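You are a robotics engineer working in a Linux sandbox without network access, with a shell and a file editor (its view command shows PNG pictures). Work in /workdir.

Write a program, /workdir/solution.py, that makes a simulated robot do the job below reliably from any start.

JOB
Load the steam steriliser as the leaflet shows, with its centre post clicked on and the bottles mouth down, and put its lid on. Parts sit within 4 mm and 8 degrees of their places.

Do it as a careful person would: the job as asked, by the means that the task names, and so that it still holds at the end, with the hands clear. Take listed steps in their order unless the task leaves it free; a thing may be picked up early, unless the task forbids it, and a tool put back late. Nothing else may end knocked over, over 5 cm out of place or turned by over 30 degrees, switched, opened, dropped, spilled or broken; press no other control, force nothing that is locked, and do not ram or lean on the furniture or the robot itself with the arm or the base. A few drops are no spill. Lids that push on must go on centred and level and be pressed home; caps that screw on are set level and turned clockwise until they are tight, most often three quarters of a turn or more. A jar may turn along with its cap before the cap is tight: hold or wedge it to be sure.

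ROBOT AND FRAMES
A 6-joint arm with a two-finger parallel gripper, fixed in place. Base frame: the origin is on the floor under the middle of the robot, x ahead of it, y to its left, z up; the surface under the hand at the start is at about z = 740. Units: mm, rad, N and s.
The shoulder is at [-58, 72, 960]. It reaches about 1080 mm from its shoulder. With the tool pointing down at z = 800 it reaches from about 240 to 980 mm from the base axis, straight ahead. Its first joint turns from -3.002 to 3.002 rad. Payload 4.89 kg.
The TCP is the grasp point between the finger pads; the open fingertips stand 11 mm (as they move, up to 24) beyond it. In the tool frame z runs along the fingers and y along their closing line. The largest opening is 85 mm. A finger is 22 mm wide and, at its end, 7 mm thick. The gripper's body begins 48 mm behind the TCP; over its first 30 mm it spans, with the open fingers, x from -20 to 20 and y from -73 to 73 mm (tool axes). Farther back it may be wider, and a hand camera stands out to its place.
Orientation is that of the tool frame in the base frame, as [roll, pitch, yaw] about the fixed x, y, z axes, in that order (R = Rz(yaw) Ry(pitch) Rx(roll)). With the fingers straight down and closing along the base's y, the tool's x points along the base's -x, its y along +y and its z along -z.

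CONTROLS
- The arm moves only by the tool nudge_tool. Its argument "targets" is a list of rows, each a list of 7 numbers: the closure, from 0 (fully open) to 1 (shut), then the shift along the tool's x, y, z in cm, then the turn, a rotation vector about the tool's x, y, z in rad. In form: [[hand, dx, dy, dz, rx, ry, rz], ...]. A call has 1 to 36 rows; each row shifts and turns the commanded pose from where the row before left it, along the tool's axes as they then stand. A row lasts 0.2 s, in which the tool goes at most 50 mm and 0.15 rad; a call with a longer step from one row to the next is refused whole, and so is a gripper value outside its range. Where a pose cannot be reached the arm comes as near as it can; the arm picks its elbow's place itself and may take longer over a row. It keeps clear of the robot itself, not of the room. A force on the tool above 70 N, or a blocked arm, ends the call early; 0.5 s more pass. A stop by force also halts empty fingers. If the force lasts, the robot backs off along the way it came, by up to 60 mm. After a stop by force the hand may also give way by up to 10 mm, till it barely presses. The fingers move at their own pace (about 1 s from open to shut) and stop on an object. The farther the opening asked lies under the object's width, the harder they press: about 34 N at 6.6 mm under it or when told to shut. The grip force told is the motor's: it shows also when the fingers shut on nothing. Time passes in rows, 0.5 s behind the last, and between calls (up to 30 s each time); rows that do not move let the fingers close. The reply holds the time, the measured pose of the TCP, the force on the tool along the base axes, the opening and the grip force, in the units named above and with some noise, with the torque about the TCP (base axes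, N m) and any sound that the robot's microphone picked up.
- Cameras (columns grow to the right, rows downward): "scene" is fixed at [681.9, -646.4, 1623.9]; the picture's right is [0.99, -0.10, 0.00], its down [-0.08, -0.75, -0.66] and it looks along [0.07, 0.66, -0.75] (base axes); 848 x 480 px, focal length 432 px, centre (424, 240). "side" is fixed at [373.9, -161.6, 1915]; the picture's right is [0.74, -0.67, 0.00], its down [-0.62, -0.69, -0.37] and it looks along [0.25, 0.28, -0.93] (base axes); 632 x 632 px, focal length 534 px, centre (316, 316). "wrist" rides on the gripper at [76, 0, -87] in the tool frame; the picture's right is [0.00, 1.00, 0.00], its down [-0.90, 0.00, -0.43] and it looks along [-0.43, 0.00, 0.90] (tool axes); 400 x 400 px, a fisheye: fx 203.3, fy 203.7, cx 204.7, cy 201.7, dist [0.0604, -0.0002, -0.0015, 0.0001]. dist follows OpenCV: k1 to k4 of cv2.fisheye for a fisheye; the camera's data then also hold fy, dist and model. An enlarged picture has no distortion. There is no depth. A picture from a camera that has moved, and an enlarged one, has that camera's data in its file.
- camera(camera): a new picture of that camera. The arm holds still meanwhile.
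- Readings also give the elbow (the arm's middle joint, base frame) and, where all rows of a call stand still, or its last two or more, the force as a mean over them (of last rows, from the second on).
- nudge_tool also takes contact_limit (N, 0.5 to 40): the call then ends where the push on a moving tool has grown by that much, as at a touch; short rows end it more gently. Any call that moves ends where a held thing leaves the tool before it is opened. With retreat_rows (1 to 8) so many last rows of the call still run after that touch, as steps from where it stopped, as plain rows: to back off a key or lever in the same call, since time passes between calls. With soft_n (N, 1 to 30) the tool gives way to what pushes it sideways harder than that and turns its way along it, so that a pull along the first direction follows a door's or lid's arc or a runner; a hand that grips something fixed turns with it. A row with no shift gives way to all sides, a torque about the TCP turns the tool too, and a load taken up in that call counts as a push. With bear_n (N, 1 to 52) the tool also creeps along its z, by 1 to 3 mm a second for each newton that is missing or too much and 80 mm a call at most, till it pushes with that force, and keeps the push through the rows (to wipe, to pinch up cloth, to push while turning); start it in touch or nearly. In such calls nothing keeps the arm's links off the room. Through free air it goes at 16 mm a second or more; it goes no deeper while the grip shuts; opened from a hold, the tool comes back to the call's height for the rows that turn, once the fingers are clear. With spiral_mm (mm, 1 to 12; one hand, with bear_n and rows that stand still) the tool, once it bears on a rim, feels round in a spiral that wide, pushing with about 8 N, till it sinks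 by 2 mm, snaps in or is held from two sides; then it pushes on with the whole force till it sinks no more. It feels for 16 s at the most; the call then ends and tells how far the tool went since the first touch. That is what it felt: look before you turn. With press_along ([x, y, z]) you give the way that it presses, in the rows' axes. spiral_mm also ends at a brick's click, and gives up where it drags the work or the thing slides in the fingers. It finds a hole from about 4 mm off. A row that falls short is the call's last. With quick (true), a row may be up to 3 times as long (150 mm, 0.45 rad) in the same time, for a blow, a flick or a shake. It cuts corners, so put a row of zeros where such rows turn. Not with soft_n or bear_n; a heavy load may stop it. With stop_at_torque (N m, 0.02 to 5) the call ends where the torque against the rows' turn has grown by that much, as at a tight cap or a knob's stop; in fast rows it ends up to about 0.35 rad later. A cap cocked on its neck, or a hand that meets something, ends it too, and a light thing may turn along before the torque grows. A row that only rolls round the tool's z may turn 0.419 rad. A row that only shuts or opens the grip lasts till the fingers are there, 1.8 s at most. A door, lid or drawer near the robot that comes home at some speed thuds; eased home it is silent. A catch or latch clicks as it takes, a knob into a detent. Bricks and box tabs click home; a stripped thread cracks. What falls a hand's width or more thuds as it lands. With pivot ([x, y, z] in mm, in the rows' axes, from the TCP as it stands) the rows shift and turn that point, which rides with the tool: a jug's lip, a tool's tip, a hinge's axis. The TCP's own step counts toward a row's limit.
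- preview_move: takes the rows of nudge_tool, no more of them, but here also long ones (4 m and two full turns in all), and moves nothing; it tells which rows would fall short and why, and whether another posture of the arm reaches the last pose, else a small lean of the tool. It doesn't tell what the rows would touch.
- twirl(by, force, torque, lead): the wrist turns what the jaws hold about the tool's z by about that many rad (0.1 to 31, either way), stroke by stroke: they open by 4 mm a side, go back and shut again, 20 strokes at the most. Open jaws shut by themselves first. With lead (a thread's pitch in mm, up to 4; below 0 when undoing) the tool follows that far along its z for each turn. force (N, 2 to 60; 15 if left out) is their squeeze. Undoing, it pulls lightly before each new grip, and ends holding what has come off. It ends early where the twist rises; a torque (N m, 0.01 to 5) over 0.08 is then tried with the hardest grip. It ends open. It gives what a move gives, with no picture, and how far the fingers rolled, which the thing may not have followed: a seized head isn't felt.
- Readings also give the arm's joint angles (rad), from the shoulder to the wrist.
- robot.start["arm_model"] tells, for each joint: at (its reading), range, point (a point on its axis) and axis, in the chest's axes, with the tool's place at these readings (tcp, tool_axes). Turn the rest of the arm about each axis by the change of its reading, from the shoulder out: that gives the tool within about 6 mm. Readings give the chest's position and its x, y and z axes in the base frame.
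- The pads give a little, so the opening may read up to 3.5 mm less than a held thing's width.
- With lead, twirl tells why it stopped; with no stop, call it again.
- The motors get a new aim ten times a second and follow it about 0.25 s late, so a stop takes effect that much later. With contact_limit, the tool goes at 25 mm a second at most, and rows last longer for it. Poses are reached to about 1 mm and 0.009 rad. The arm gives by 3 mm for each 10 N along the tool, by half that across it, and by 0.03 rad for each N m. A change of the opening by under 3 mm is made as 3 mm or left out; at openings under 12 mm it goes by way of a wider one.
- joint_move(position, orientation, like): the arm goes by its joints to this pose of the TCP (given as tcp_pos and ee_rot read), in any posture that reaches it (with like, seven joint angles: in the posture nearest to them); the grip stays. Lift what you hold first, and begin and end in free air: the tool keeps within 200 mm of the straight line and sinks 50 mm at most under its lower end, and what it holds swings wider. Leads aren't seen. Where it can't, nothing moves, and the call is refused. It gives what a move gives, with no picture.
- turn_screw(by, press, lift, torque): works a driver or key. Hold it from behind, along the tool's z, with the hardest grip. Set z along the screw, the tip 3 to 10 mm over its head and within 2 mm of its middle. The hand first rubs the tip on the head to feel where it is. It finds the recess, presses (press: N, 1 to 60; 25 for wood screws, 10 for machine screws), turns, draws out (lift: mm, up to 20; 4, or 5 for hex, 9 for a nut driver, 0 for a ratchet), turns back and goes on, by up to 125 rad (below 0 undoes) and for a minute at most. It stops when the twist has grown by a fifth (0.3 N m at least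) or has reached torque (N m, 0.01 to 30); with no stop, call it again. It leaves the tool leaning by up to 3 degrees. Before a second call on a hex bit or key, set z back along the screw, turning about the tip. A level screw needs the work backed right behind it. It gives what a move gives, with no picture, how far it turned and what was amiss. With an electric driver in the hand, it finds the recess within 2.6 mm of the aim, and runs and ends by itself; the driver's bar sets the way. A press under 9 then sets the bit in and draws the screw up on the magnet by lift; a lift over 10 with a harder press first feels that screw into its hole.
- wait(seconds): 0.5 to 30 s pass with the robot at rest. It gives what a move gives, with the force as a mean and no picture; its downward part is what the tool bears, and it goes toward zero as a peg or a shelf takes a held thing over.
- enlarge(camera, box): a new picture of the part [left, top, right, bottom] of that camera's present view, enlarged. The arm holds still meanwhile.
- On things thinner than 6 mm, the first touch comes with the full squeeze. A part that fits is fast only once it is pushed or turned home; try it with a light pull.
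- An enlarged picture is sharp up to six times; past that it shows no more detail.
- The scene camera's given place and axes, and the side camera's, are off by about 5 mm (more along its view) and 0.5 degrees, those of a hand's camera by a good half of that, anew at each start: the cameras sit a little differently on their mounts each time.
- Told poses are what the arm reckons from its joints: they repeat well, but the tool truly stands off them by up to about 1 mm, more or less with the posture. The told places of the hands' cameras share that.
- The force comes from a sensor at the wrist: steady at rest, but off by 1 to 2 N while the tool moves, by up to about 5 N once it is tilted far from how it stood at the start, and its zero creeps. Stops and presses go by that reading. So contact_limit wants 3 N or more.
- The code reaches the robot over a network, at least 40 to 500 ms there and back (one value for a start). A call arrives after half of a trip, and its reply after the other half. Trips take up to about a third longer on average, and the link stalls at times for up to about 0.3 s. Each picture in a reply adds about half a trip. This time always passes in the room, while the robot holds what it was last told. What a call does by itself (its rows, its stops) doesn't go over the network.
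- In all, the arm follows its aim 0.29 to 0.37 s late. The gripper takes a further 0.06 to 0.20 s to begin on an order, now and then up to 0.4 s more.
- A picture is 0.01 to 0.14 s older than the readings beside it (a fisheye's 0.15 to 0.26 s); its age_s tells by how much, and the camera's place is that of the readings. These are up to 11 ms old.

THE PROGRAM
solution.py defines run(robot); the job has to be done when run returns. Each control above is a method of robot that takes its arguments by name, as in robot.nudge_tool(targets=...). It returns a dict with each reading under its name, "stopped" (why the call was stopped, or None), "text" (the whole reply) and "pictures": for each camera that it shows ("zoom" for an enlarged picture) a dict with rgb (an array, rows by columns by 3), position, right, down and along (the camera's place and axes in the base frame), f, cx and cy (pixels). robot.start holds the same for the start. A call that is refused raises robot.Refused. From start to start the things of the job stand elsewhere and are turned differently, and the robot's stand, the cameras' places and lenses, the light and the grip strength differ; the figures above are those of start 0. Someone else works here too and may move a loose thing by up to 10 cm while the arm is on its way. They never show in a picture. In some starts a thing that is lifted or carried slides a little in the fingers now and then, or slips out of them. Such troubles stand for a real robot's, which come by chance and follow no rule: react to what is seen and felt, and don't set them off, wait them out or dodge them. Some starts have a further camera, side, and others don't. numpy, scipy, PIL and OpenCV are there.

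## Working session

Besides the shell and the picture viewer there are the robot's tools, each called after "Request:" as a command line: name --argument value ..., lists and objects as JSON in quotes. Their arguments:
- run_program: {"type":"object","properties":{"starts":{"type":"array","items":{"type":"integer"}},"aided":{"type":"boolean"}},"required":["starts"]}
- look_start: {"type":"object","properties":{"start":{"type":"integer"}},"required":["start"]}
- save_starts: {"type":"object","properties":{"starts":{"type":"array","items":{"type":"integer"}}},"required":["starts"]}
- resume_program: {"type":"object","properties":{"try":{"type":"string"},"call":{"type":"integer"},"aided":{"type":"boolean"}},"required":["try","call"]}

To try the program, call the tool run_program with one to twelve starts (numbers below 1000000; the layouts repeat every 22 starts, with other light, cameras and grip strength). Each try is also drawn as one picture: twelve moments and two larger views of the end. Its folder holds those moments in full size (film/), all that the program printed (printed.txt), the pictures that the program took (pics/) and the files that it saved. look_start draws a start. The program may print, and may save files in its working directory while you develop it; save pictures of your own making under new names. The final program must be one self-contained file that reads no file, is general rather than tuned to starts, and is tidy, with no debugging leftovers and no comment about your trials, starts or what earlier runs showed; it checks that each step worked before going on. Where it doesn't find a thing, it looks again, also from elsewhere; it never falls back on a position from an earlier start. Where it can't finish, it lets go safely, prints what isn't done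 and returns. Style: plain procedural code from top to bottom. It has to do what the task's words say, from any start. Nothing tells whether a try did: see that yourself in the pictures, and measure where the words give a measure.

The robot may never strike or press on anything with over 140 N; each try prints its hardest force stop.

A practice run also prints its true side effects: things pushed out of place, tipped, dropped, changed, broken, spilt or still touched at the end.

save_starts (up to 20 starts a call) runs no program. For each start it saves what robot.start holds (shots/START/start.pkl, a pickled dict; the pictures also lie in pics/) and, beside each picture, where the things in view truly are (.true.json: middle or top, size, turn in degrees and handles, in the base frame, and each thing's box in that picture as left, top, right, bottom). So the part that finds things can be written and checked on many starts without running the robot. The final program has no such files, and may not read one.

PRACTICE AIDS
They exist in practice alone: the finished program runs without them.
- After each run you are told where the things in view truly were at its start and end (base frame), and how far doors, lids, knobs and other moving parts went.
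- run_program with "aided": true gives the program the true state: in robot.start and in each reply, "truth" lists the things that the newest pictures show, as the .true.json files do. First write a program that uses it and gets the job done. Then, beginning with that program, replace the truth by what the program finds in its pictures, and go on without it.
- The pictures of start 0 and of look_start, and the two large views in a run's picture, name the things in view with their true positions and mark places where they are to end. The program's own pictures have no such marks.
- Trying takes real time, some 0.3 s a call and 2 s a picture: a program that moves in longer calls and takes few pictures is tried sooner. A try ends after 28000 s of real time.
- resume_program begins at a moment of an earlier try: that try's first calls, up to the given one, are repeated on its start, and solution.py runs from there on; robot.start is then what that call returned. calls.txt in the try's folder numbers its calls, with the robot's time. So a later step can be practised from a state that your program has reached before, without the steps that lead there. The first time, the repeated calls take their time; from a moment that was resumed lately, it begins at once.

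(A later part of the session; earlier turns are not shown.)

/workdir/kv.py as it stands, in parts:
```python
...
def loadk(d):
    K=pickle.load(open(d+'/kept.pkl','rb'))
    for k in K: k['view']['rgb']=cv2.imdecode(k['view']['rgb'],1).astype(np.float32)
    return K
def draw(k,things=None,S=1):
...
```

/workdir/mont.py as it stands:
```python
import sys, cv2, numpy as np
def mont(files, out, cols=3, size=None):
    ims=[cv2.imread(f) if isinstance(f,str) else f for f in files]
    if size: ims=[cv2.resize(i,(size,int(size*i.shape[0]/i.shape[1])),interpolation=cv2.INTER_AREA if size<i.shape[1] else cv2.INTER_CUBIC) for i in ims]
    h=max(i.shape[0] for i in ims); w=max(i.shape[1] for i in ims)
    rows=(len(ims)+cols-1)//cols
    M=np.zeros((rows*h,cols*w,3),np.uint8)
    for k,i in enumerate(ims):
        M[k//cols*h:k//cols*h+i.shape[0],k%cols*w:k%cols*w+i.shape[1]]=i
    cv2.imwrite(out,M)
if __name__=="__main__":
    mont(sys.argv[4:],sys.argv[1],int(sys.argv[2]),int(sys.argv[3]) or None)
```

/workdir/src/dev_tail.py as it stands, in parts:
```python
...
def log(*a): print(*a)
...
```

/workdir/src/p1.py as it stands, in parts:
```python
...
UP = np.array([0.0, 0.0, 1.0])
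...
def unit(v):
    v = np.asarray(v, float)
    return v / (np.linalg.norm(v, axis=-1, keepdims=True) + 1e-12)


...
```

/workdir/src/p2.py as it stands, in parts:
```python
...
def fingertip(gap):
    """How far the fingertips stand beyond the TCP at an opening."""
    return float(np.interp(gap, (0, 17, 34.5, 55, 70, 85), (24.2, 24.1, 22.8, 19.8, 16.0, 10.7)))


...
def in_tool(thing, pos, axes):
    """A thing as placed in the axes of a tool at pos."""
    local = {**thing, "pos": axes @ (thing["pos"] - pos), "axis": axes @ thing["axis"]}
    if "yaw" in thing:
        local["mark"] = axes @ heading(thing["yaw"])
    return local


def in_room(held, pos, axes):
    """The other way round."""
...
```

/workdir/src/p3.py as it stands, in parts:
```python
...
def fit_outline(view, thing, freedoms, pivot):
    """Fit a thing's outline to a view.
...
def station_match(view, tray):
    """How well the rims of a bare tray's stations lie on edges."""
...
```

Request:
run_program --starts '[11,12,14,15]' --aided true

```text
start 11: the program ran to its end; ended at 896 s after 347 calls; force stops 0; side effects: none; picture: runs/011_start11/film.png
truly, at the start (base frame, mm): steriliser base middle [692.0, 103.0, 772.0], turned -45.0 degrees; bottle rack middle [450.0, 210.0, 763.0], turned -141.0 degrees; teat deck middle [788.0, -139.0, 756.0], turned -54.0 degrees; steriliser lid middle [1111.0, -15.0, 845.0], turned 92.0 degrees; washed bottle middle [517.0, 356.0, 793.0], turned 134.0 degrees; washed cover middle [298.0, 430.0, 764.0], turned -76.0 degrees; washed teat middle [575.0, -117.0, 758.0], turned -127.0 degrees; washed ring middle [860.0, -361.0, 750.0], turned -157.0 degrees; washed bottle middle [635.0, 502.0, 793.0], turned 145.0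 degrees; washed cover middle [247.0, 257.0, 764.0], turned 15.0 degrees; washed teat middle [554.0, 20.0, 758.0], turned 82.0 degrees; washed ring middle [970.0, -208.0, 750.0], turned 112.0 degrees; washed bottle middle [469.0, 493.0, 793.0], turned -123.0 degrees; washed cover middle [609.0, 274.0, 764.0], turned 169.0 degrees; washed teat middle [615.0, -32.0, 758.0], turned -65.0 degrees; washed ring middle [745.0, 288.0, 750.0], turned 27.0 degrees
truly, at the end (base frame, mm): steriliser base middle [692.0, 103.0, 772.0], turned -45.0 degrees; bottle rack middle [450.0, 210.0, 763.0], turned -141.0 degrees; teat deck middle [788.0, -139.0, 756.0], turned -54.0 degrees; steriliser lid middle [1111.0, -15.0, 845.0], turned 92.0 degrees; washed bottle middle [375.0, 308.0, 766.0], turned 101.0 degrees; washed cover middle [399.0, 525.0, 764.0], turned -11.0 degrees; washed teat middle [585.0, -72.0, 751.0], turned 112.0 degrees; washed ring middle [852.0, -374.0, 750.0], turned -155.0 degrees; washed bottle middle [584.0, 367.0, 766.0], turned 159.0 degrees; washed cover middle [33.0, 173.0, 70.0], turned 20.0 degrees; washed teat middle [554.0, 20.0, 758.0], turned 82.0 degrees; washed ring middle [975.0, -236.0, 750.0], turned -92.0 degrees; washed bottle middle [463.0, 500.0, 793.0], turned -120.0 degrees; washed cover middle [604.0, 278.0, 764.0], turned 172.0 degrees; washed teat middle [571.0, 41.0, 751.0], turned 16.0 degrees; washed ring middle [709.0, 272.0, 750.0], turned 31.0 degrees
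cpu 33 t 895.4

start 12: the program ran to its end; ended at 927 s after 360 calls; force stops 0; side effects: st cover0 on the floor; st teat0 on the floor; st teat2 on the floor; picture: runs/011_start12/film.png
truly, at the start (base frame, mm): steriliser base middle [581.0, 147.0, 772.0], turned -45.0 degrees; bottle rack middle [347.0, 349.0, 763.0], turned -41.0 degrees; teat deck middle [660.0, -115.0, 756.0], turned -52.0 degrees; steriliser lid middle [1092.0, 56.0, 845.0], turned 127.0 degrees; washed bottle middle [620.0, 397.0, 793.0], turned 163.0 degrees; washed cover middle [218.0, 213.0, 764.0], turned -176.0 degrees; washed teat middle [417.0, 66.0, 758.0], turned 130.0 degrees; washed ring middle [848.0, 34.0, 750.0], turned -142.0 degrees; washed bottle middle [480.0, 491.0, 793.0], turned -161.0 degrees; washed cover middle [277.0, 611.0, 764.0], turned -109.0 degrees; washed teat middle [786.0, 85.0, 758.0], turned 64.0 degrees; washed ring middle [856.0, -96.0, 750.0], turned -45.0 degrees; washed bottle middle [479.0, 640.0, 793.0], turned -107.0 degrees; washed cover middle [572.0, 588.0, 764.0], turned -47.0 degrees; washed teat middle [479.0, -16.0, 758.0], turned -67.0 degrees; washed ring middle [757.0, 220.0, 750.0], turned 126.0 degrees
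truly, at the end (base frame, mm): steriliser base middle [581.0, 147.0, 772.0], turned -45.0 degrees; bottle rack middle [347.0, 349.0, 763.0], turned -41.0 degrees; teat deck middle [660.0, -115.0, 756.0], turned -52.0 degrees; steriliser lid middle [1092.0, 56.0, 845.0], turned 127.0 degrees; washed bottle middle [617.0, 399.0, 793.0], turned 158.0 degrees; washed cover middle [240.0, 167.0, 25.0], turned -155.0 degrees; washed teat middle [257.0, -190.0, 11.0], turned -96.0 degrees; washed ring middle [797.0, 17.0, 750.0], turned -139.0 degrees; washed bottle middle [527.0, 420.0, 766.0], turned -143.0 degrees; washed cover middle [254.0, 528.0, 766.0], turned 45.0 degrees; washed teat middle [613.0, 14.0, 751.0], turned -133.0 degrees; washed ring middle [853.0, -13.0, 750.0], turned -40.0 degrees; washed bottle middle [528.0, 534.0, 766.0], turned 40.0 degrees; washed cover middle [584.0, 585.0, 764.0], turned -46.0 degrees; washed teat middle [443.0, -1069.0, 18.0], turned -96.0 degrees; washed ring middle [751.0, 232.0, 750.0], turned 125.0 degrees
cpu 33 t 927.3

start 14: the program ran to its end; ended at 84 s after 31 calls; force stops 0; side effects: none; picture: runs/011_start14/film.png
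truly, at the start (base frame, mm): steriliser base middle [511.0, 143.0, 772.0], turned -48.0 degrees; bottle rack middle [192.0, 323.0, 763.0], turned 134.0 degrees; teat deck middle [635.0, -103.0, 756.0], turned -46.0 degrees; steriliser lid middle [1003.0, 73.0, 845.0], turned -1.0 degrees; washed bottle middle [444.0, 322.0, 793.0], turned 97.0 degrees; washed cover middle [221.0, 662.0, 764.0], turned -97.0 degrees; washed teat middle [330.0, 79.0, 758.0], turned -63.0 degrees; washed ring middle [709.0, -307.0, 750.0], turned 49.0 degrees; washed bottle middle [387.0, 399.0, 793.0], turned 160.0 degrees; washed cover middle [454.0, 696.0, 764.0], turned 69.0 degrees; washed teat middle [377.0, 21.0, 758.0], turned 28.0 degrees; washed ring middle [818.0, -208.0, 750.0], turned -177.0 degrees; washed bottle middle [410.0, 544.0, 793.0], turned -125.0 degrees; washed cover middle [279.0, 202.0, 764.0], turned 143.0 degrees; washed teat middle [427.0, -26.0, 758.0], turned -66.0 degrees; washed ring middle [709.0, 107.0, 750.0], turned 106.0 degrees
truly, at the end (base frame, mm): steriliser base middle [511.0, 143.0, 772.0], turned -48.0 degrees; bottle rack middle [192.0, 323.0, 763.0], turned 134.0 degrees; teat deck middle [635.0, -103.0, 756.0], turned -46.0 degrees; steriliser lid middle [1003.0, 73.0, 845.0], turned -1.0 degrees; washed bottle middle [444.0, 322.0, 793.0], turned 97.0 degrees; washed cover middle [221.0, 662.0, 764.0], turned -97.0 degrees; washed teat middle [330.0, 79.0, 758.0], turned -63.0 degrees; washed ring middle [709.0, -307.0, 750.0], turned 49.0 degrees; washed bottle middle [387.0, 399.0, 793.0], turned 160.0 degrees; washed cover middle [454.0, 696.0, 764.0], turned 69.0 degrees; washed teat middle [377.0, 21.0, 758.0], turned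 28.0 degrees; washed ring middle [818.0, -208.0, 750.0], turned -177.0 degrees; washed bottle middle [410.0, 544.0, 793.0], turned -125.0 degrees; washed cover middle [279.0, 202.0, 764.0], turned 143.0 degrees; washed teat middle [427.0, -26.0, 758.0], turned -66.0 degrees; washed ring middle [709.0, 107.0, 750.0], turned 106.0 degrees
CRASH Traceback (most recent call last):
cpu 21 t 84.2

start 15: the program ran to its end; ended at 896 s after 344 calls; force stops 0; side effects: none; picture: runs/011_start15/film.png
truly, at the start (base frame, mm): steriliser base middle [594.0, 170.0, 772.0], turned -45.0 degrees; bottle rack middle [361.0, 283.0, 763.0], turned -35.0 degrees; teat deck middle [677.0, -98.0, 756.0], turned -26.0 degrees; steriliser lid middle [986.0, -18.0, 845.0], turned 135.0 degrees; washed bottle middle [530.0, 460.0, 793.0], turned 135.0 degrees; washed cover middle [163.0, 431.0, 764.0], turned -93.0 degrees; washed teat middle [414.0, 57.0, 758.0], turned -53.0 degrees; washed ring middle [788.0, -307.0, 750.0], turned -137.0 degrees; washed bottle middle [468.0, 522.0, 793.0], turned -175.0 degrees; washed cover middle [264.0, 541.0, 764.0], turned -134.0 degrees; washed teat middle [231.0, 210.0, 758.0], turned 128.0 degrees; washed ring middle [913.0, -226.0, 750.0], turned 158.0 degrees; washed bottle middle [406.0, 584.0, 793.0], turned -125.0 degrees; washed cover middle [305.0, 454.0, 764.0], turned -168.0 degrees; washed teat middle [544.0, -4.0, 758.0], turned 1.0 degrees; washed ring middle [772.0, 223.0, 750.0], turned 163.0 degrees
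truly, at the end (base frame, mm): steriliser base middle [594.0, 170.0, 772.0], turned -45.0 degrees; bottle rack middle [361.0, 283.0, 763.0], turned -35.0 degrees; teat deck middle [677.0, -98.0, 756.0], turned -26.0 degrees; steriliser lid middle [986.0, -18.0, 845.0], turned 135.0 degrees; washed bottle middle [642.0, 348.0, 766.0], turned -63.0 degrees; washed cover middle [212.0, 393.0, 765.0], turned 5.0 degrees; washed teat middle [416.0, 116.0, 751.0], turned 93.0 degrees; washed ring middle [788.0, -305.0, 750.0], turned -137.0 degrees; washed bottle middle [480.0, 569.0, 766.0], turned 160.0 degrees; washed cover middle [534.0, 784.0, 765.0], turned 172.0 degrees; washed teat middle [256.0, 241.0, 758.0], turned 122.0 degrees; washed ring middle [925.0, -188.0, 750.0], turned 154.0 degrees; washed bottle middle [369.0, 436.0, 766.0], turned 160.0 degrees; washed cover middle [306.0, 454.0, 764.0], turned -168.0 degrees; washed teat middle [546.0, 1.0, 758.0], turned 3.0 degrees; washed ring middle [787.0, 182.0, 750.0], turned 169.0 degrees
cpu 33 t 895.5
```

```bash
cd /workdir && tail -22 runs/011_start14/log.txt | cut -c1-160; for s in 11 12 15; do echo == $s; grep -h "DROP\|lands\|trouble\|gripped" runs/011_start$s/log.txt | awk '/gripped/{g=$3" "$4} /DROP/{printf "\n%s h%s t%s grip %s:",$2,$3,$4,g} /lands/{printf " (%s %s %s)",$2,$5,$6} /trouble/{printf "\n%s",$0}'; echo; done
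```

```text
missing [] (array([617.40409701, 421.38317717, 740.        ]), array([0.6455872 , 0.76368656, 0.        ]))
CRASH Traceback (most recent call last):
  File "solution.py", line 1362, in run
    _run(Spy(robot))
    ~~~~^^^^^^^^^^^^
  File "solution.py", line 1381, in _run
    calibrate(known("rack"))
              ~~~~~^^^^^^^^
  File "solution.py", line 865, in known
    return next(thing for thing in world["things"] if thing["kind"] == kind)
StopIteration

cpu 21 t 84.2
== 11

trouble the hand was stopped
soother h212 t0.3 grip 22.8 36.6:
cup h147 t0.3 grip 34.0 27.6:
ring h144 t0 grip 52.0 43.1: (188 750.0] 0) (29 750.0] 180)
ring h184 t0 grip 52.8 42.5: (15 750.0] 0) (170 750.0] 180)
ring h156 t0.3 grip 52.8 42.6: (33 750.0] 0)
teat h175 t0.0 grip 23.2 6.8: (46 751.0] 113) (139 758.0] 0) (94 758.0] 0)
teat h205 t0.0 grip 23.6 7.8: (49 751.0] 113) (81 758.0] 0) (86 752.0] 111)
trouble the fingers met something beside the teat
bottle h181 t0.3 grip 51.1 23.4: (162 793.0] 180) (122 767.0] 90) (148 793.0] 180)
bottle h145 t0.3 grip 51.1 22.7: (124 766.0] 90) (93 766.0] 90) (155 793.0] 180)
bottle h131 t0.0 grip 51.6 22.5: (208 766.0] 90) (170 766.0] 90) (10 793.0] 180)
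cover h164 t0.3 grip 49.2 13.9: (160 764.0] 0) (248 70.0] 180)
trouble the fingers met something beside the cover
cover h205 t0.8 grip 49.2 14.7: (158 764.0] 0)
== 12

soother h126 t0.0 grip 22.8 29.5:
soother h118 t0 grip 22.8 30.8:
cup h200 t0.0 grip 33.1 25.4:
ring h121 t0 grip 52.9 32.3: (206 750.0] 0) (14 750.0] 0)
ring h149 t0.3 grip 52.4 32.2: (48 750.0] 0) (130 750.0] 0) (219 750.0] 0)
ring h215 t0 grip 52.4 32.4: (128 750.0] 0) (83 750.0] 0)
teat h181 t0.3 grip 23.2 7.9: (296 11.0] 113) (105 758.0] 0)
teat h166 t0.0 grip 22.8 8.5: (282 11.0] 113)
teat h189 t0.3 grip 22.8 9.1: (179 751.0] 113)
bottle h167 t0 grip 51.5 19.5: (5 793.0] 180) (170 793.0] 180) (282 793.0] 180)
bottle h209 t0.8 grip 51.5 19.7: (184 793.0] 180) (94 766.0] 90) (203 793.0] 180)
bottle h172 t0 grip 51.5 20.3: (277 793.0] 180) (225 766.0] 90) (116 766.0] 90)
cover h178 t0.3 grip 49.2 14.0: (86 25.0] 114)
cover h192 t0.3 grip 49.2 15.1: (78 766.0] 90)
trouble the fingers met something beside the cover
== 15

soother h178 t0 grip 22.4 23.2:
soother h146 t0.0 grip 22.8 25.1:
ring h168 t0 grip 52.4 26.9: (149 750.0] 0) (40 750.0] 0)
ring h175 t0 grip 52.0 27.0: (43 750.0] 0)
ring h111 t0 grip 52.8 27.2: (2 750.0] 0) (182 750.0] 0)
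teat h166 t0.0 grip 23.2 6.3: (241 758.0] 0) (1 758.0] 0)
teat h130 t0.8 grip 23.6 6.8: (64 751.0] 113) (232 758.0] 0) (160 758.0] 0)
teat h125 t0.0 grip 23.6 7.2: (177 751.0] 113) (6 758.0] 0)
bottle h158 t0.3 grip 52.4 17.2: (163 793.0] 180) (78 793.0] 180) (126 766.0] 90)
bottle h136 t0.8 grip 52.0 16.0: (138 766.0] 90) (133 793.0] 180) (153 766.0] 90)
bottle h154 t0.8 grip 52.0 16.6: (246 766.0] 90) (111 766.0] 90) (72 766.0] 90)
cover h131 t0.0 grip 49.2 11.7: (62 765.0] 114) (149 764.0] 0) (144 764.0] 0)
cover h183 t0.8 grip 49.6 13.2: (136 765.0] 114) (83 764.0] 0)
trouble the fingers met something beside the cover
```

View /workdir/runs/011_start12/film/11_927s.png

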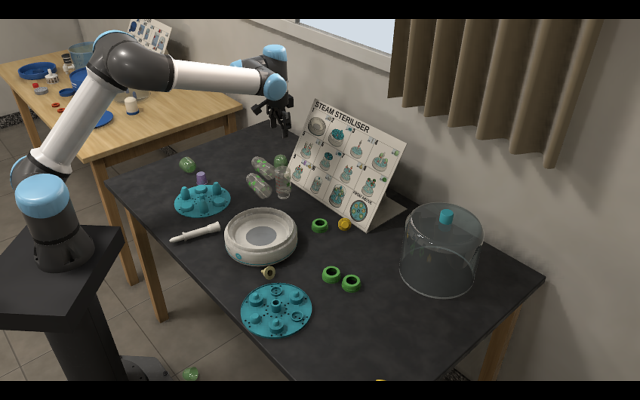

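```bash
cd /workdir && for s in 11 12 15; do grep -B3 "trouble" runs/011_start$s/log.txt | cut -c1-170; done; grep -n "" runs/011_start11/calls.txt | sed -n '44,62p' | cut -c1-200; cat > t16.py <<'E'
import sys,glob
sys.argv=['x']
exec(open('kv.py').read().split("if __name__")[0])
ims=[]
for d in sorted(glob.glob('runs/01[01]*')):
    K=loadk(d)
    for k in K:
        if k['tag']=='tray' and k['thing']:
            f=k['thing']; sc={kind:sorted([station_match(k['view'],{**f,'kind':kind,'yaw':f['yaw']+j*np.pi/3}) for j in range(n)])[::-1][:2] for kind,n in(('rack',2),('deck',6))}
            print(d[-7:],f['kind'],np.round(sc['rack'],3),np.round(sc['deck'],3),end=' | ')
            if d.endswith('14'): ims.append(draw(k))
    print()
mont(ims,'tmp/s.png',2,500)
E
python3 t16.py
```

```text
  sight soother [3.1 0.7 0. ] 0.83 1.0
  gripped soother 22.8 38.1 [-0.3, -1.2, 1.8]
  NOTE 153.0 heard: thud; stopped in row 7: the held thing left the tool
trouble the hand was stopped
--
  sight teat [0.3 1.1 0. ] 0.99 1.0
  sight teat [0.3 1.1 0. ] 0.97 1.0
  truth-err teat [ 0.4  0.  -0.1] [38.0, 38.0, 36.0]
trouble the fingers met something beside the teat
--
  sight cover [-4.4  6.2  0. ] 0.88 1.0
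  sight cover [-4.4  6.2  0. ] 0.88 1.0
  truth-err cover [ 0.2 -0.3 -0.2] [54.0, 54.0, 47.0]
trouble the fingers met something beside the cover
  sight cover [11.7 -0.5  0. ] 0.99 1.0
  sight cover [11.6 -0.4  0. ] 0.9 1.0
  truth-err cover [ 0.2 -0.  -0.2] [54.0, 54.0, 47.0]
trouble the fingers met something beside the cover
  sight cover [-2.1  1.7  0. ] 0.87 1.0
  sight cover [-2.5  1.3  0. ] 0.87 1.0
  truth-err cover [ 0.2 -0.5 -0.2] [54.0, 54.0, 47.0]
trouble the fingers met something beside the cover
44:44 135.1 s enlarge
45:45 137.0 s nudge_tool
46:46 138.4 s nudge_tool
47:47 138.6 s enlarge
48:48 140.3 s nudge_tool
49:49 145.0 s nudge_tool
50:50 146.3 s nudge_tool
51:51 148.6 s nudge_tool
52:52 148.8 s enlarge
53:53 151.2 s nudge_tool
54:54 153.0 s nudge_tool
55:55 155.8 s nudge_tool
56:56 158.2 s nudge_tool
57:57 160.9 s nudge_tool
58:58 168.3 s nudge_tool
59:59 168.5 s enlarge
60:60 170.4 s nudge_tool
61:61 171.8 s nudge_tool
62:62 171.9 s enlarge
_start0 deck [0.059 0.057] [0.094 0.085] | _start0 rack [0.086 0.039] [0.054 0.052] | 
start10 deck [0.062 0.06 ] [0.099 0.091] | start10 rack [0.099 0.039] [0.052 0.047] | 
_start2 rack [0.085 0.037] [0.049 0.049] | _start2 deck [0.065 0.059] [0.097 0.09 ] | 
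_start3 rack [0.093 0.04 ] [0.056 0.05 ] | _start3 deck [0.058 0.058] [0.095 0.09 ] | 
_start4 deck [0.067 0.056] [0.098 0.091] | _start4 rack [0.097 0.041] [0.049 0.048] | 
_start5 deck [0.063 0.056] [0.077 0.072] | _start5 rack [0.059 0.039] [0.055 0.053] | _start5 rack [0.09  0.042] [0.054 0.051] | 
_start6 rack [0.089 0.039] [0.058 0.056] | _start6 deck [0.062 0.055] [0.09  0.085] | 
_start7 deck [0.056 0.053] [0.096 0.088] | _start7 rack [0.093 0.042] [0.052 0.052] | 
_start8 deck [0.059 0.058] [0.096 0.088] | _start8 rack [0.087 0.035] [0.05  0.047] | 
_start9 rack [0.095 0.039] [0.054 0.049] | _start9 deck [0.069 0.056] [0.099 0.091] | _start9 rack [0.096 0.037] [0.054 0.049] | 
start11 deck [0.059 0.057] [0.097 0.089] | start11 rack [0.094 0.038] [0.05  0.049] | 
start12 rack [0.098 0.045] [0.051 0.05 ] | start12 deck [0.062 0.057] [0.099 0.092] | 
start14 deck [0.06  0.056] [0.076 0.075] | start14 deck [0.05  0.038] [0.051 0.049] | 
start15 deck [0.062 0.056] [0.099 0.091] | start15 rack [0.095 0.046] [0.053 0.051] | 
```

View /workdir/tmp/s.png

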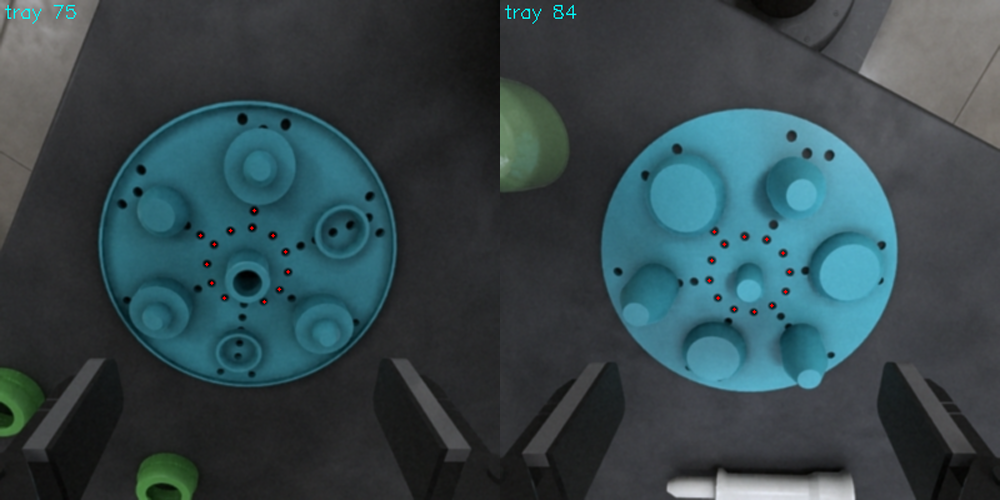

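```bash
cd /workdir && cat > t17.py <<'E'
import sys,glob
sys.argv=['x']
exec(open('kv.py').read().split("if __name__")[0])
ims=[]
for s in (11,12,15):
    K=[k for k in loadk(f'runs/011_start{s}') if k['tag']=='search']
    for i in range(0,len(K),3):
        if K[i]['step'][0] in('soother','cup') : ims.append(draw(K[i]))
    ims+= [draw(K[-3]),draw(K[-5])]
mont(ims[:15],'tmp/s.png',5,360)
E
python3 t17.py
```

```text
(no output)
```

View /workdir/tmp/s.png

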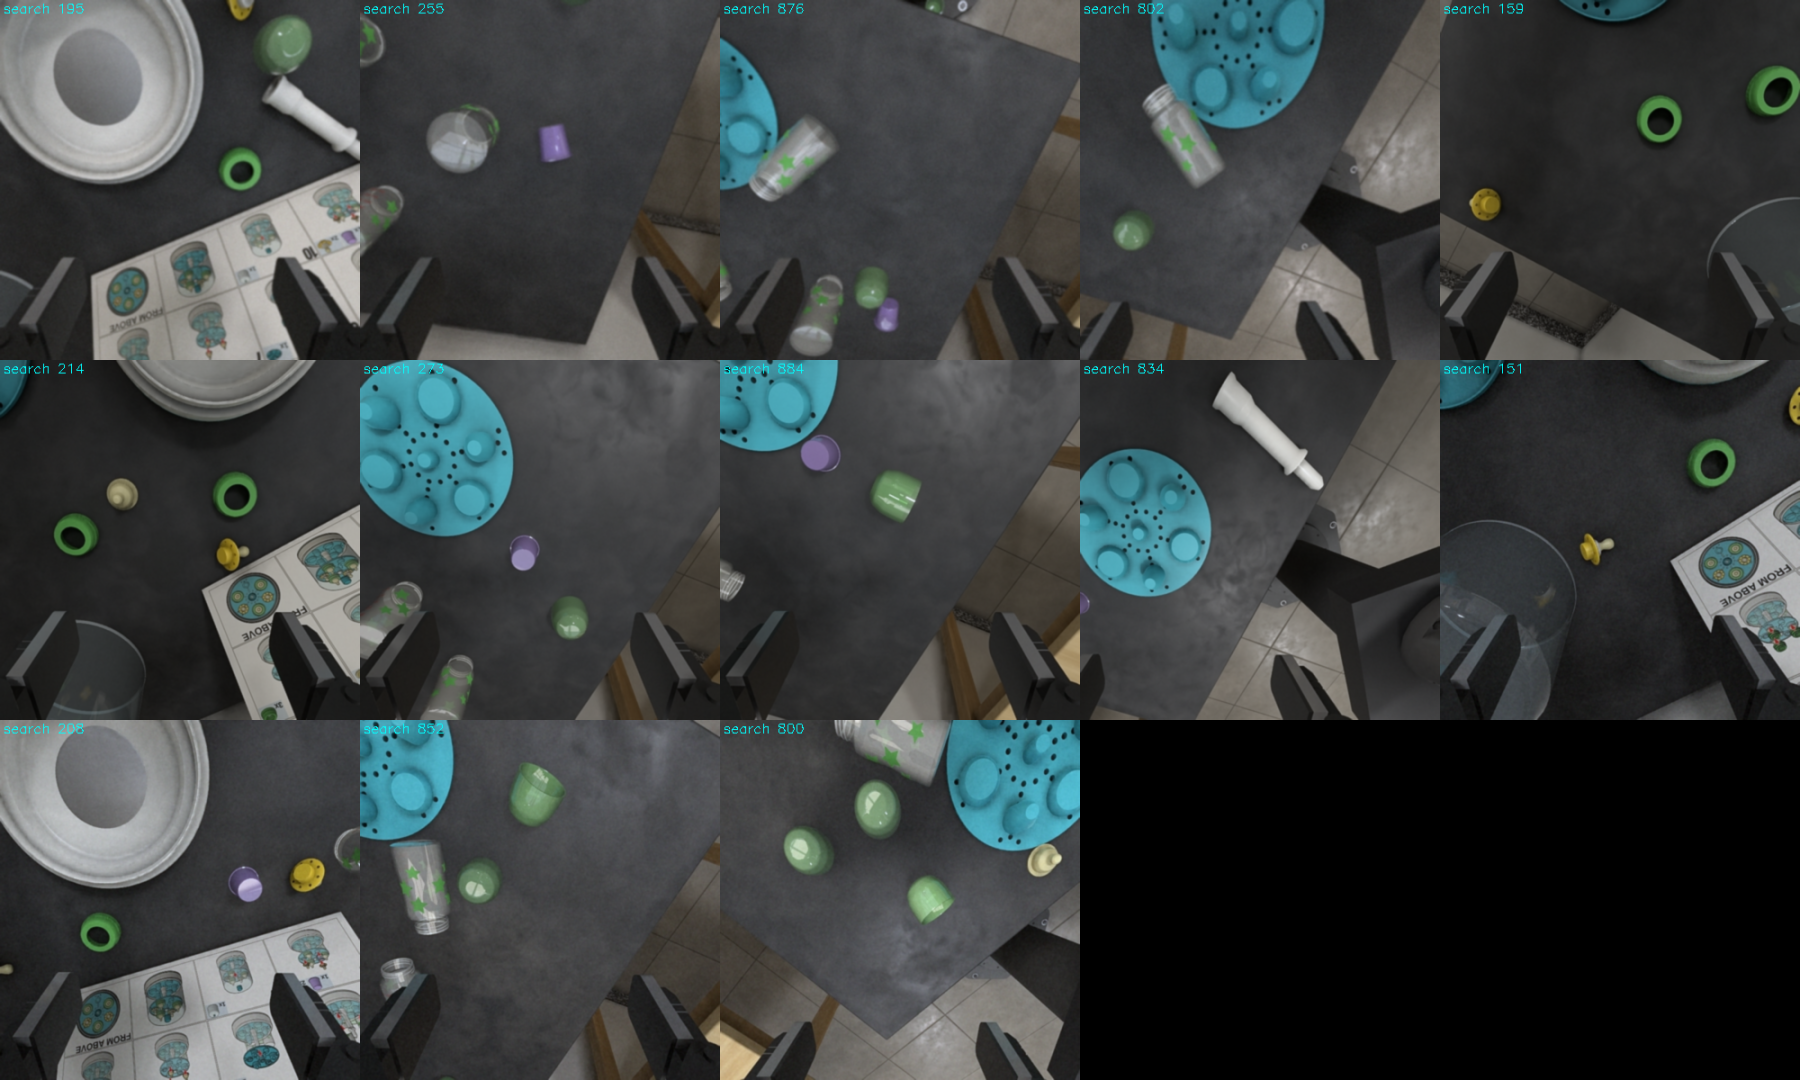

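```bash
cd /workdir && cat > t18.py <<'E'
import sys,glob,re,collections
sys.argv=['x']
exec(open('kv.py').read().split("if __name__")[0])
S=collections.defaultdict(list); H=collections.defaultdict(list); nc=collections.Counter()
for d in sorted(glob.glob('runs/010*')):
    L=open(d+'/log.txt').read().splitlines(); shorts=[]
    for i,l in enumerate(L):
        if l.startswith('  placed'):
            kind=l.split()[1]
            if L[i-1].startswith('  sight'): S[kind].append(L[i-1].split()[-2]+'/'+'%.0f'%np.linalg.norm([float(x) for x in re.findall(r'-?\d+\.\d*',L[i-1].split('[')[1].split(']')[0])]))
        if l.startswith('  short'):
            shorts.append(float(l.split()[1])); nc[L[i-1].startswith('  carrier')]+=1
    K=loadk(d); seq=[k for k in K if k['tag'] in('gripped','held')]; j=0
    for i,k in enumerate(seq):
        if k['tag']=='held' and i>=2 and seq[i-1]['tag']=='held':
            g=seq[i-2]; kind=g['thing']['kind']; pos,axes=g['tool']; th=in_room(g['held'],pos,axes); still=np.zeros(3)
            pads=pos+axes[2]*(fingertip(g['gap'])-8); flat=unit(np.cross(axes[1],UP))
            f0=fit_outline(g['view'],th,[(flat,still,3),(axes[1],still,3)],pads)
            held=in_tool(f0,pos,axes); pos,axes=k['tool']; t1=in_room(held,pos,axes)
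            f1=fit_outline(k['view'],t1,[(UP,still,13),(axes[1],still,1)],pos)
            H[kind].append('%s:%.1f,%.1f(%.1f) %.1f(%.1f)=%.1f'%(d[-1],(f0['pos']-th['pos'])@flat,(f0['pos']-th['pos'])@g['tool'][1][1],f0['support'],t1['pos'][2]-f1['pos'][2],f1['support'],shorts[j] if j<len(shorts) else 99)); j+=1
for k in S: print(k,*S[k])
print(nc)
for k in H: print(k,' | '.join(H[k][:16]))
E
python3 t18.py
```

```text
post 0.63/0 0.7/1 0.57/1 0.48/2 0.62/0 0.66/2 0.74/1 0.57/0 0.49/1 0.96/0
cover 0.83/1 0.78/1 0.77/1 0.91/0 0.91/0 0.92/0 0.89/1 0.87/1 0.86/0 0.94/1 0.99/1 0.98/1 0.98/0 0.88/1 0.98/0 0.72/0 0.61/2 0.67/1 0.9/0 0.93/1 0.93/1 0.87/0 0.82/0 0.85/2 0.98/1 0.93/0 0.96/0 0.9/1 0.84/1 0.9/1
bottle 0.79/0 0.89/0 0.8/1 0.82/1 0.87/0 0.82/1 0.8/1 0.74/0 0.82/1 0.72/0 0.76/0 0.78/1 0.85/1 0.89/0 0.73/0 0.78/0 0.91/0 0.8/1 0.8/1 0.79/1 0.89/2 0.75/0 0.73/1 0.68/1 0.75/1 0.82/0 0.85/1 0.84/1
teat 0.9/1 0.95/1 0.93/1 0.99/1 0.99/2 0.99/1 0.99/1 0.97/2 0.98/1 0.99/2 0.99/4 0.98/1 0.99/2 0.99/1
ring 0.91/1 0.98/1 0.68/2 0.94/0 0.97/1 0.92/2 0.75/1 0.95/2 0.79/1 0.93/2 0.84/1 0.68/3
cup 0.98/1 0.98/1 0.99/1
soother 1.0/1 1.0/1 0.99/1 0.93/0 0.89/1 0.75/2
lid 0.79/3 0.67/0 0.87/2
Counter({True: 97, False: 27})
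rack 0:-0.0,1.5(0.7) -0.7(0.8)=-0.1 | 0:-0.1,-0.3(0.9) -0.5(0.7)=-0.1 | 2:0.4,0.1(0.9) 0.1(0.9)=0.1 | 3:-0.1,-0.1(0.9) -0.7(1.0)=-0.3 | 4:0.1,0.8(0.9) 0.1(0.9)=0.0 | 5:-0.4,-0.1(0.7) -1.2(0.5)=0.2 | 6:-0.3,-0.5(0.8) 4.9(0.9)=5.5 | 7:-0.1,0.4(0.9) 0.3(0.8)=0.0 | 8:-0.1,0.3(0.9) 0.4(0.6)=0.2 | 9:-0.2,0.7(0.9) -0.3(0.9)=0.2
post 0:0.1,0.9(0.7) 0.3(0.4)=0.8 | 0:0.3,0.5(0.7) 0.3(0.6)=1.1 | 2:0.4,-0.5(0.7) -0.4(0.6)=0.6 | 3:-1.1,1.0(0.8) 1.1(0.4)=21.2 | 4:0.3,0.2(0.9) -0.1(0.6)=1.4 | 5:0.0,-0.2(0.7) -0.6(0.5)=0.4 | 6:-0.2,-0.8(0.7) 2.1(0.2)=11.3 | 7:1.0,0.6(0.7) -0.4(0.5)=0.1 | 8:0.7,-0.5(0.7) -0.1(0.3)=0.2 | 9:-0.2,0.5(1.0) 0.0(0.8)=1.1
cover 0:0.3,1.0(0.5) 0.2(0.5)=-0.2 | 0:0.7,2.0(0.5) 0.1(0.6)=-0.7 | 0:0.1,1.3(0.5) -0.7(0.5)=-0.1 | 0:0.4,0.7(0.6) -0.4(0.6)=-0.2 | 0:0.5,-1.1(0.7) -0.2(0.5)=0.0 | 0:-0.2,-0.5(0.6) -0.1(0.5)=0.2 | 2:-0.2,-1.2(0.5) -0.3(0.1)=0.0 | 2:-0.1,1.5(0.6) 0.3(0.4)=0.2 | 2:0.0,1.7(0.6) 1.3(0.5)=0.0 | 3:0.6,0.4(0.5) 1.4(0.5)=5.9 | 3:0.5,-0.6(0.5) 1.9(0.4)=6.5 | 3:0.5,0.7(0.5) 0.8(0.4)=0.0 | 4:0.6,-0.6(0.6) 0.9(0.5)=-0.0 | 4:0.6,-0.6(0.5) 0.4(0.5)=-0.6 | 4:0.4,-1.1(0.6) -0.3(0.4)=-0.1 | 5:0.5,0.1(0.5) -0.1(0.6)=0.2
bottle 0:-0.1,0.4(0.6) 0.0(0.5)=0.3 | 0:-0.2,0.7(0.6) 4.9(0.5)=0.5 | 0:-0.3,0.4(0.6) -0.1(0.5)=0.0 | 0:-0.2,-0.3(0.7) -0.2(0.4)=-0.0 | 0:0.0,-0.8(0.7) 0.0(0.6)=0.0 | 0:0.4,-0.2(0.6) 1.0(0.8)=0.1 | 2:-0.6,0.0(0.8) -2.1(0.5)=0.4 | 2:-0.6,0.5(0.8) -1.9(0.6)=-0.4 | 2:-0.3,0.5(0.7) -2.1(0.6)=0.1 | 3:-0.1,-0.1(0.6) 0.0(0.4)=0.4 | 3:-0.4,-0.5(0.6) 4.0(0.4)=0.3 | 3:-0.6,0.3(0.7) 0.2(0.7)=0.0 | 4:-0.3,0.4(0.5) 0.6(0.5)=0.1 | 4:-0.6,0.6(0.7) 5.0(0.6)=0.1 | 4:-0.3,0.0(0.8) 0.2(0.6)=0.2 | 5:0.2,0.0(0.7) -2.2(0.5)=-0.0
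deck 0:0.2,-0.1(1.0) -0.5(1.0)=0.1 | 0:0.6,-0.3(1.0) -0.3(1.0)=-0.2 | 2:0.7,0.4(1.0) 0.4(0.5)=0.3 | 3:0.3,1.1(1.0) 0.1(1.0)=0.2 | 4:0.8,-0.2(0.9) 0.4(0.9)=0.3 | 7:0.5,0.4(1.0) 0.1(1.0)=0.0 | 8:0.6,0.1(1.0) 0.6(1.0)=0.0 | 9:0.3,0.4(1.0) 0.3(0.9)=0.0
teat 0:0.2,0.9(0.7) -0.8(0.6)=0.0 | 0:0.6,0.2(0.6) -0.1(0.6)=6.0 | 0:-0.1,0.6(0.6) -0.1(0.4)=-0.4 | 2:-0.5,-0.1(0.6) -0.6(0.5)=0.4 | 2:0.2,1.3(0.5) -0.3(0.5)=0.7 | 2:0.0,0.7(0.6) 0.5(0.5)=0.4 | 3:0.0,1.0(0.6) 0.5(0.5)=0.2 | 3:0.3,-0.0(0.6) -0.5(0.5)=-0.4 | 3:-0.2,0.0(0.6) -0.6(0.5)=0.1 | 4:0.0,0.4(0.8) 0.8(0.7)=0.4 | 4:0.4,0.7(0.6) 0.1(0.6)=-0.1 | 4:0.3,0.5(0.7) -0.1(0.5)=6.7 | 8:-0.0,-0.4(0.6) 0.6(0.4)=4.7 | 8:-0.2,0.6(0.6) 0.4(0.5)=0.3
ring 0:0.0,0.6(1.0) -0.3(1.0)=-0.2 | 0:-0.0,0.5(0.9) -1.5(1.0)=-0.2 | 0:0.3,0.3(1.0) -0.6(1.0)=-0.2 | 2:-0.1,-0.0(1.0) 0.2(1.0)=0.0 | 2:0.0,0.2(1.0) -0.1(0.8)=-0.1 | 2:0.1,-0.7(1.0) -0.3(0.7)=-0.4 | 3:-0.2,0.2(1.0) -0.4(0.9)=0.3 | 3:0.7,0.9(1.0) -0.3(0.9)=-0.0 | 3:0.1,0.9(1.0) -0.2(1.0)=-0.1 | 4:0.1,0.7(1.0) 0.1(1.0)=-0.5 | 4:0.6,0.7(1.0) -0.1(1.0)=-0.5 | 4:0.3,0.9(1.0) 0.1(1.0)=0.5
cup 0:0.0,0.8(0.7) -0.2(0.5)=-0.6 | 3:0.3,-0.8(0.7) 0.5(0.3)=-0.4 | 4:0.0,1.8(0.7) 0.1(0.7)=-0.5
soother 0:0.7,0.5(0.7) 0.1(0.6)=-1.0 | 0:0.6,0.3(0.6) 0.1(0.9)=-1.2 | 3:0.7,0.3(0.6) -2.3(0.6)=-1.0 | 3:0.6,0.5(0.7) 0.1(0.6)=-4.0 | 4:0.7,0.1(0.7) 1.0(1.0)=-0.8 | 4:0.6,0.2(0.5) 0.4(0.5)=-4.0
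lid 0:-0.7,-0.4(0.5) -0.1(1.0)=12.4 | 3:-0.2,0.4(0.1) -0.8(0.9)=0.8 | 4:1.7,0.2(0.4) -0.4(0.6)=1.5
```

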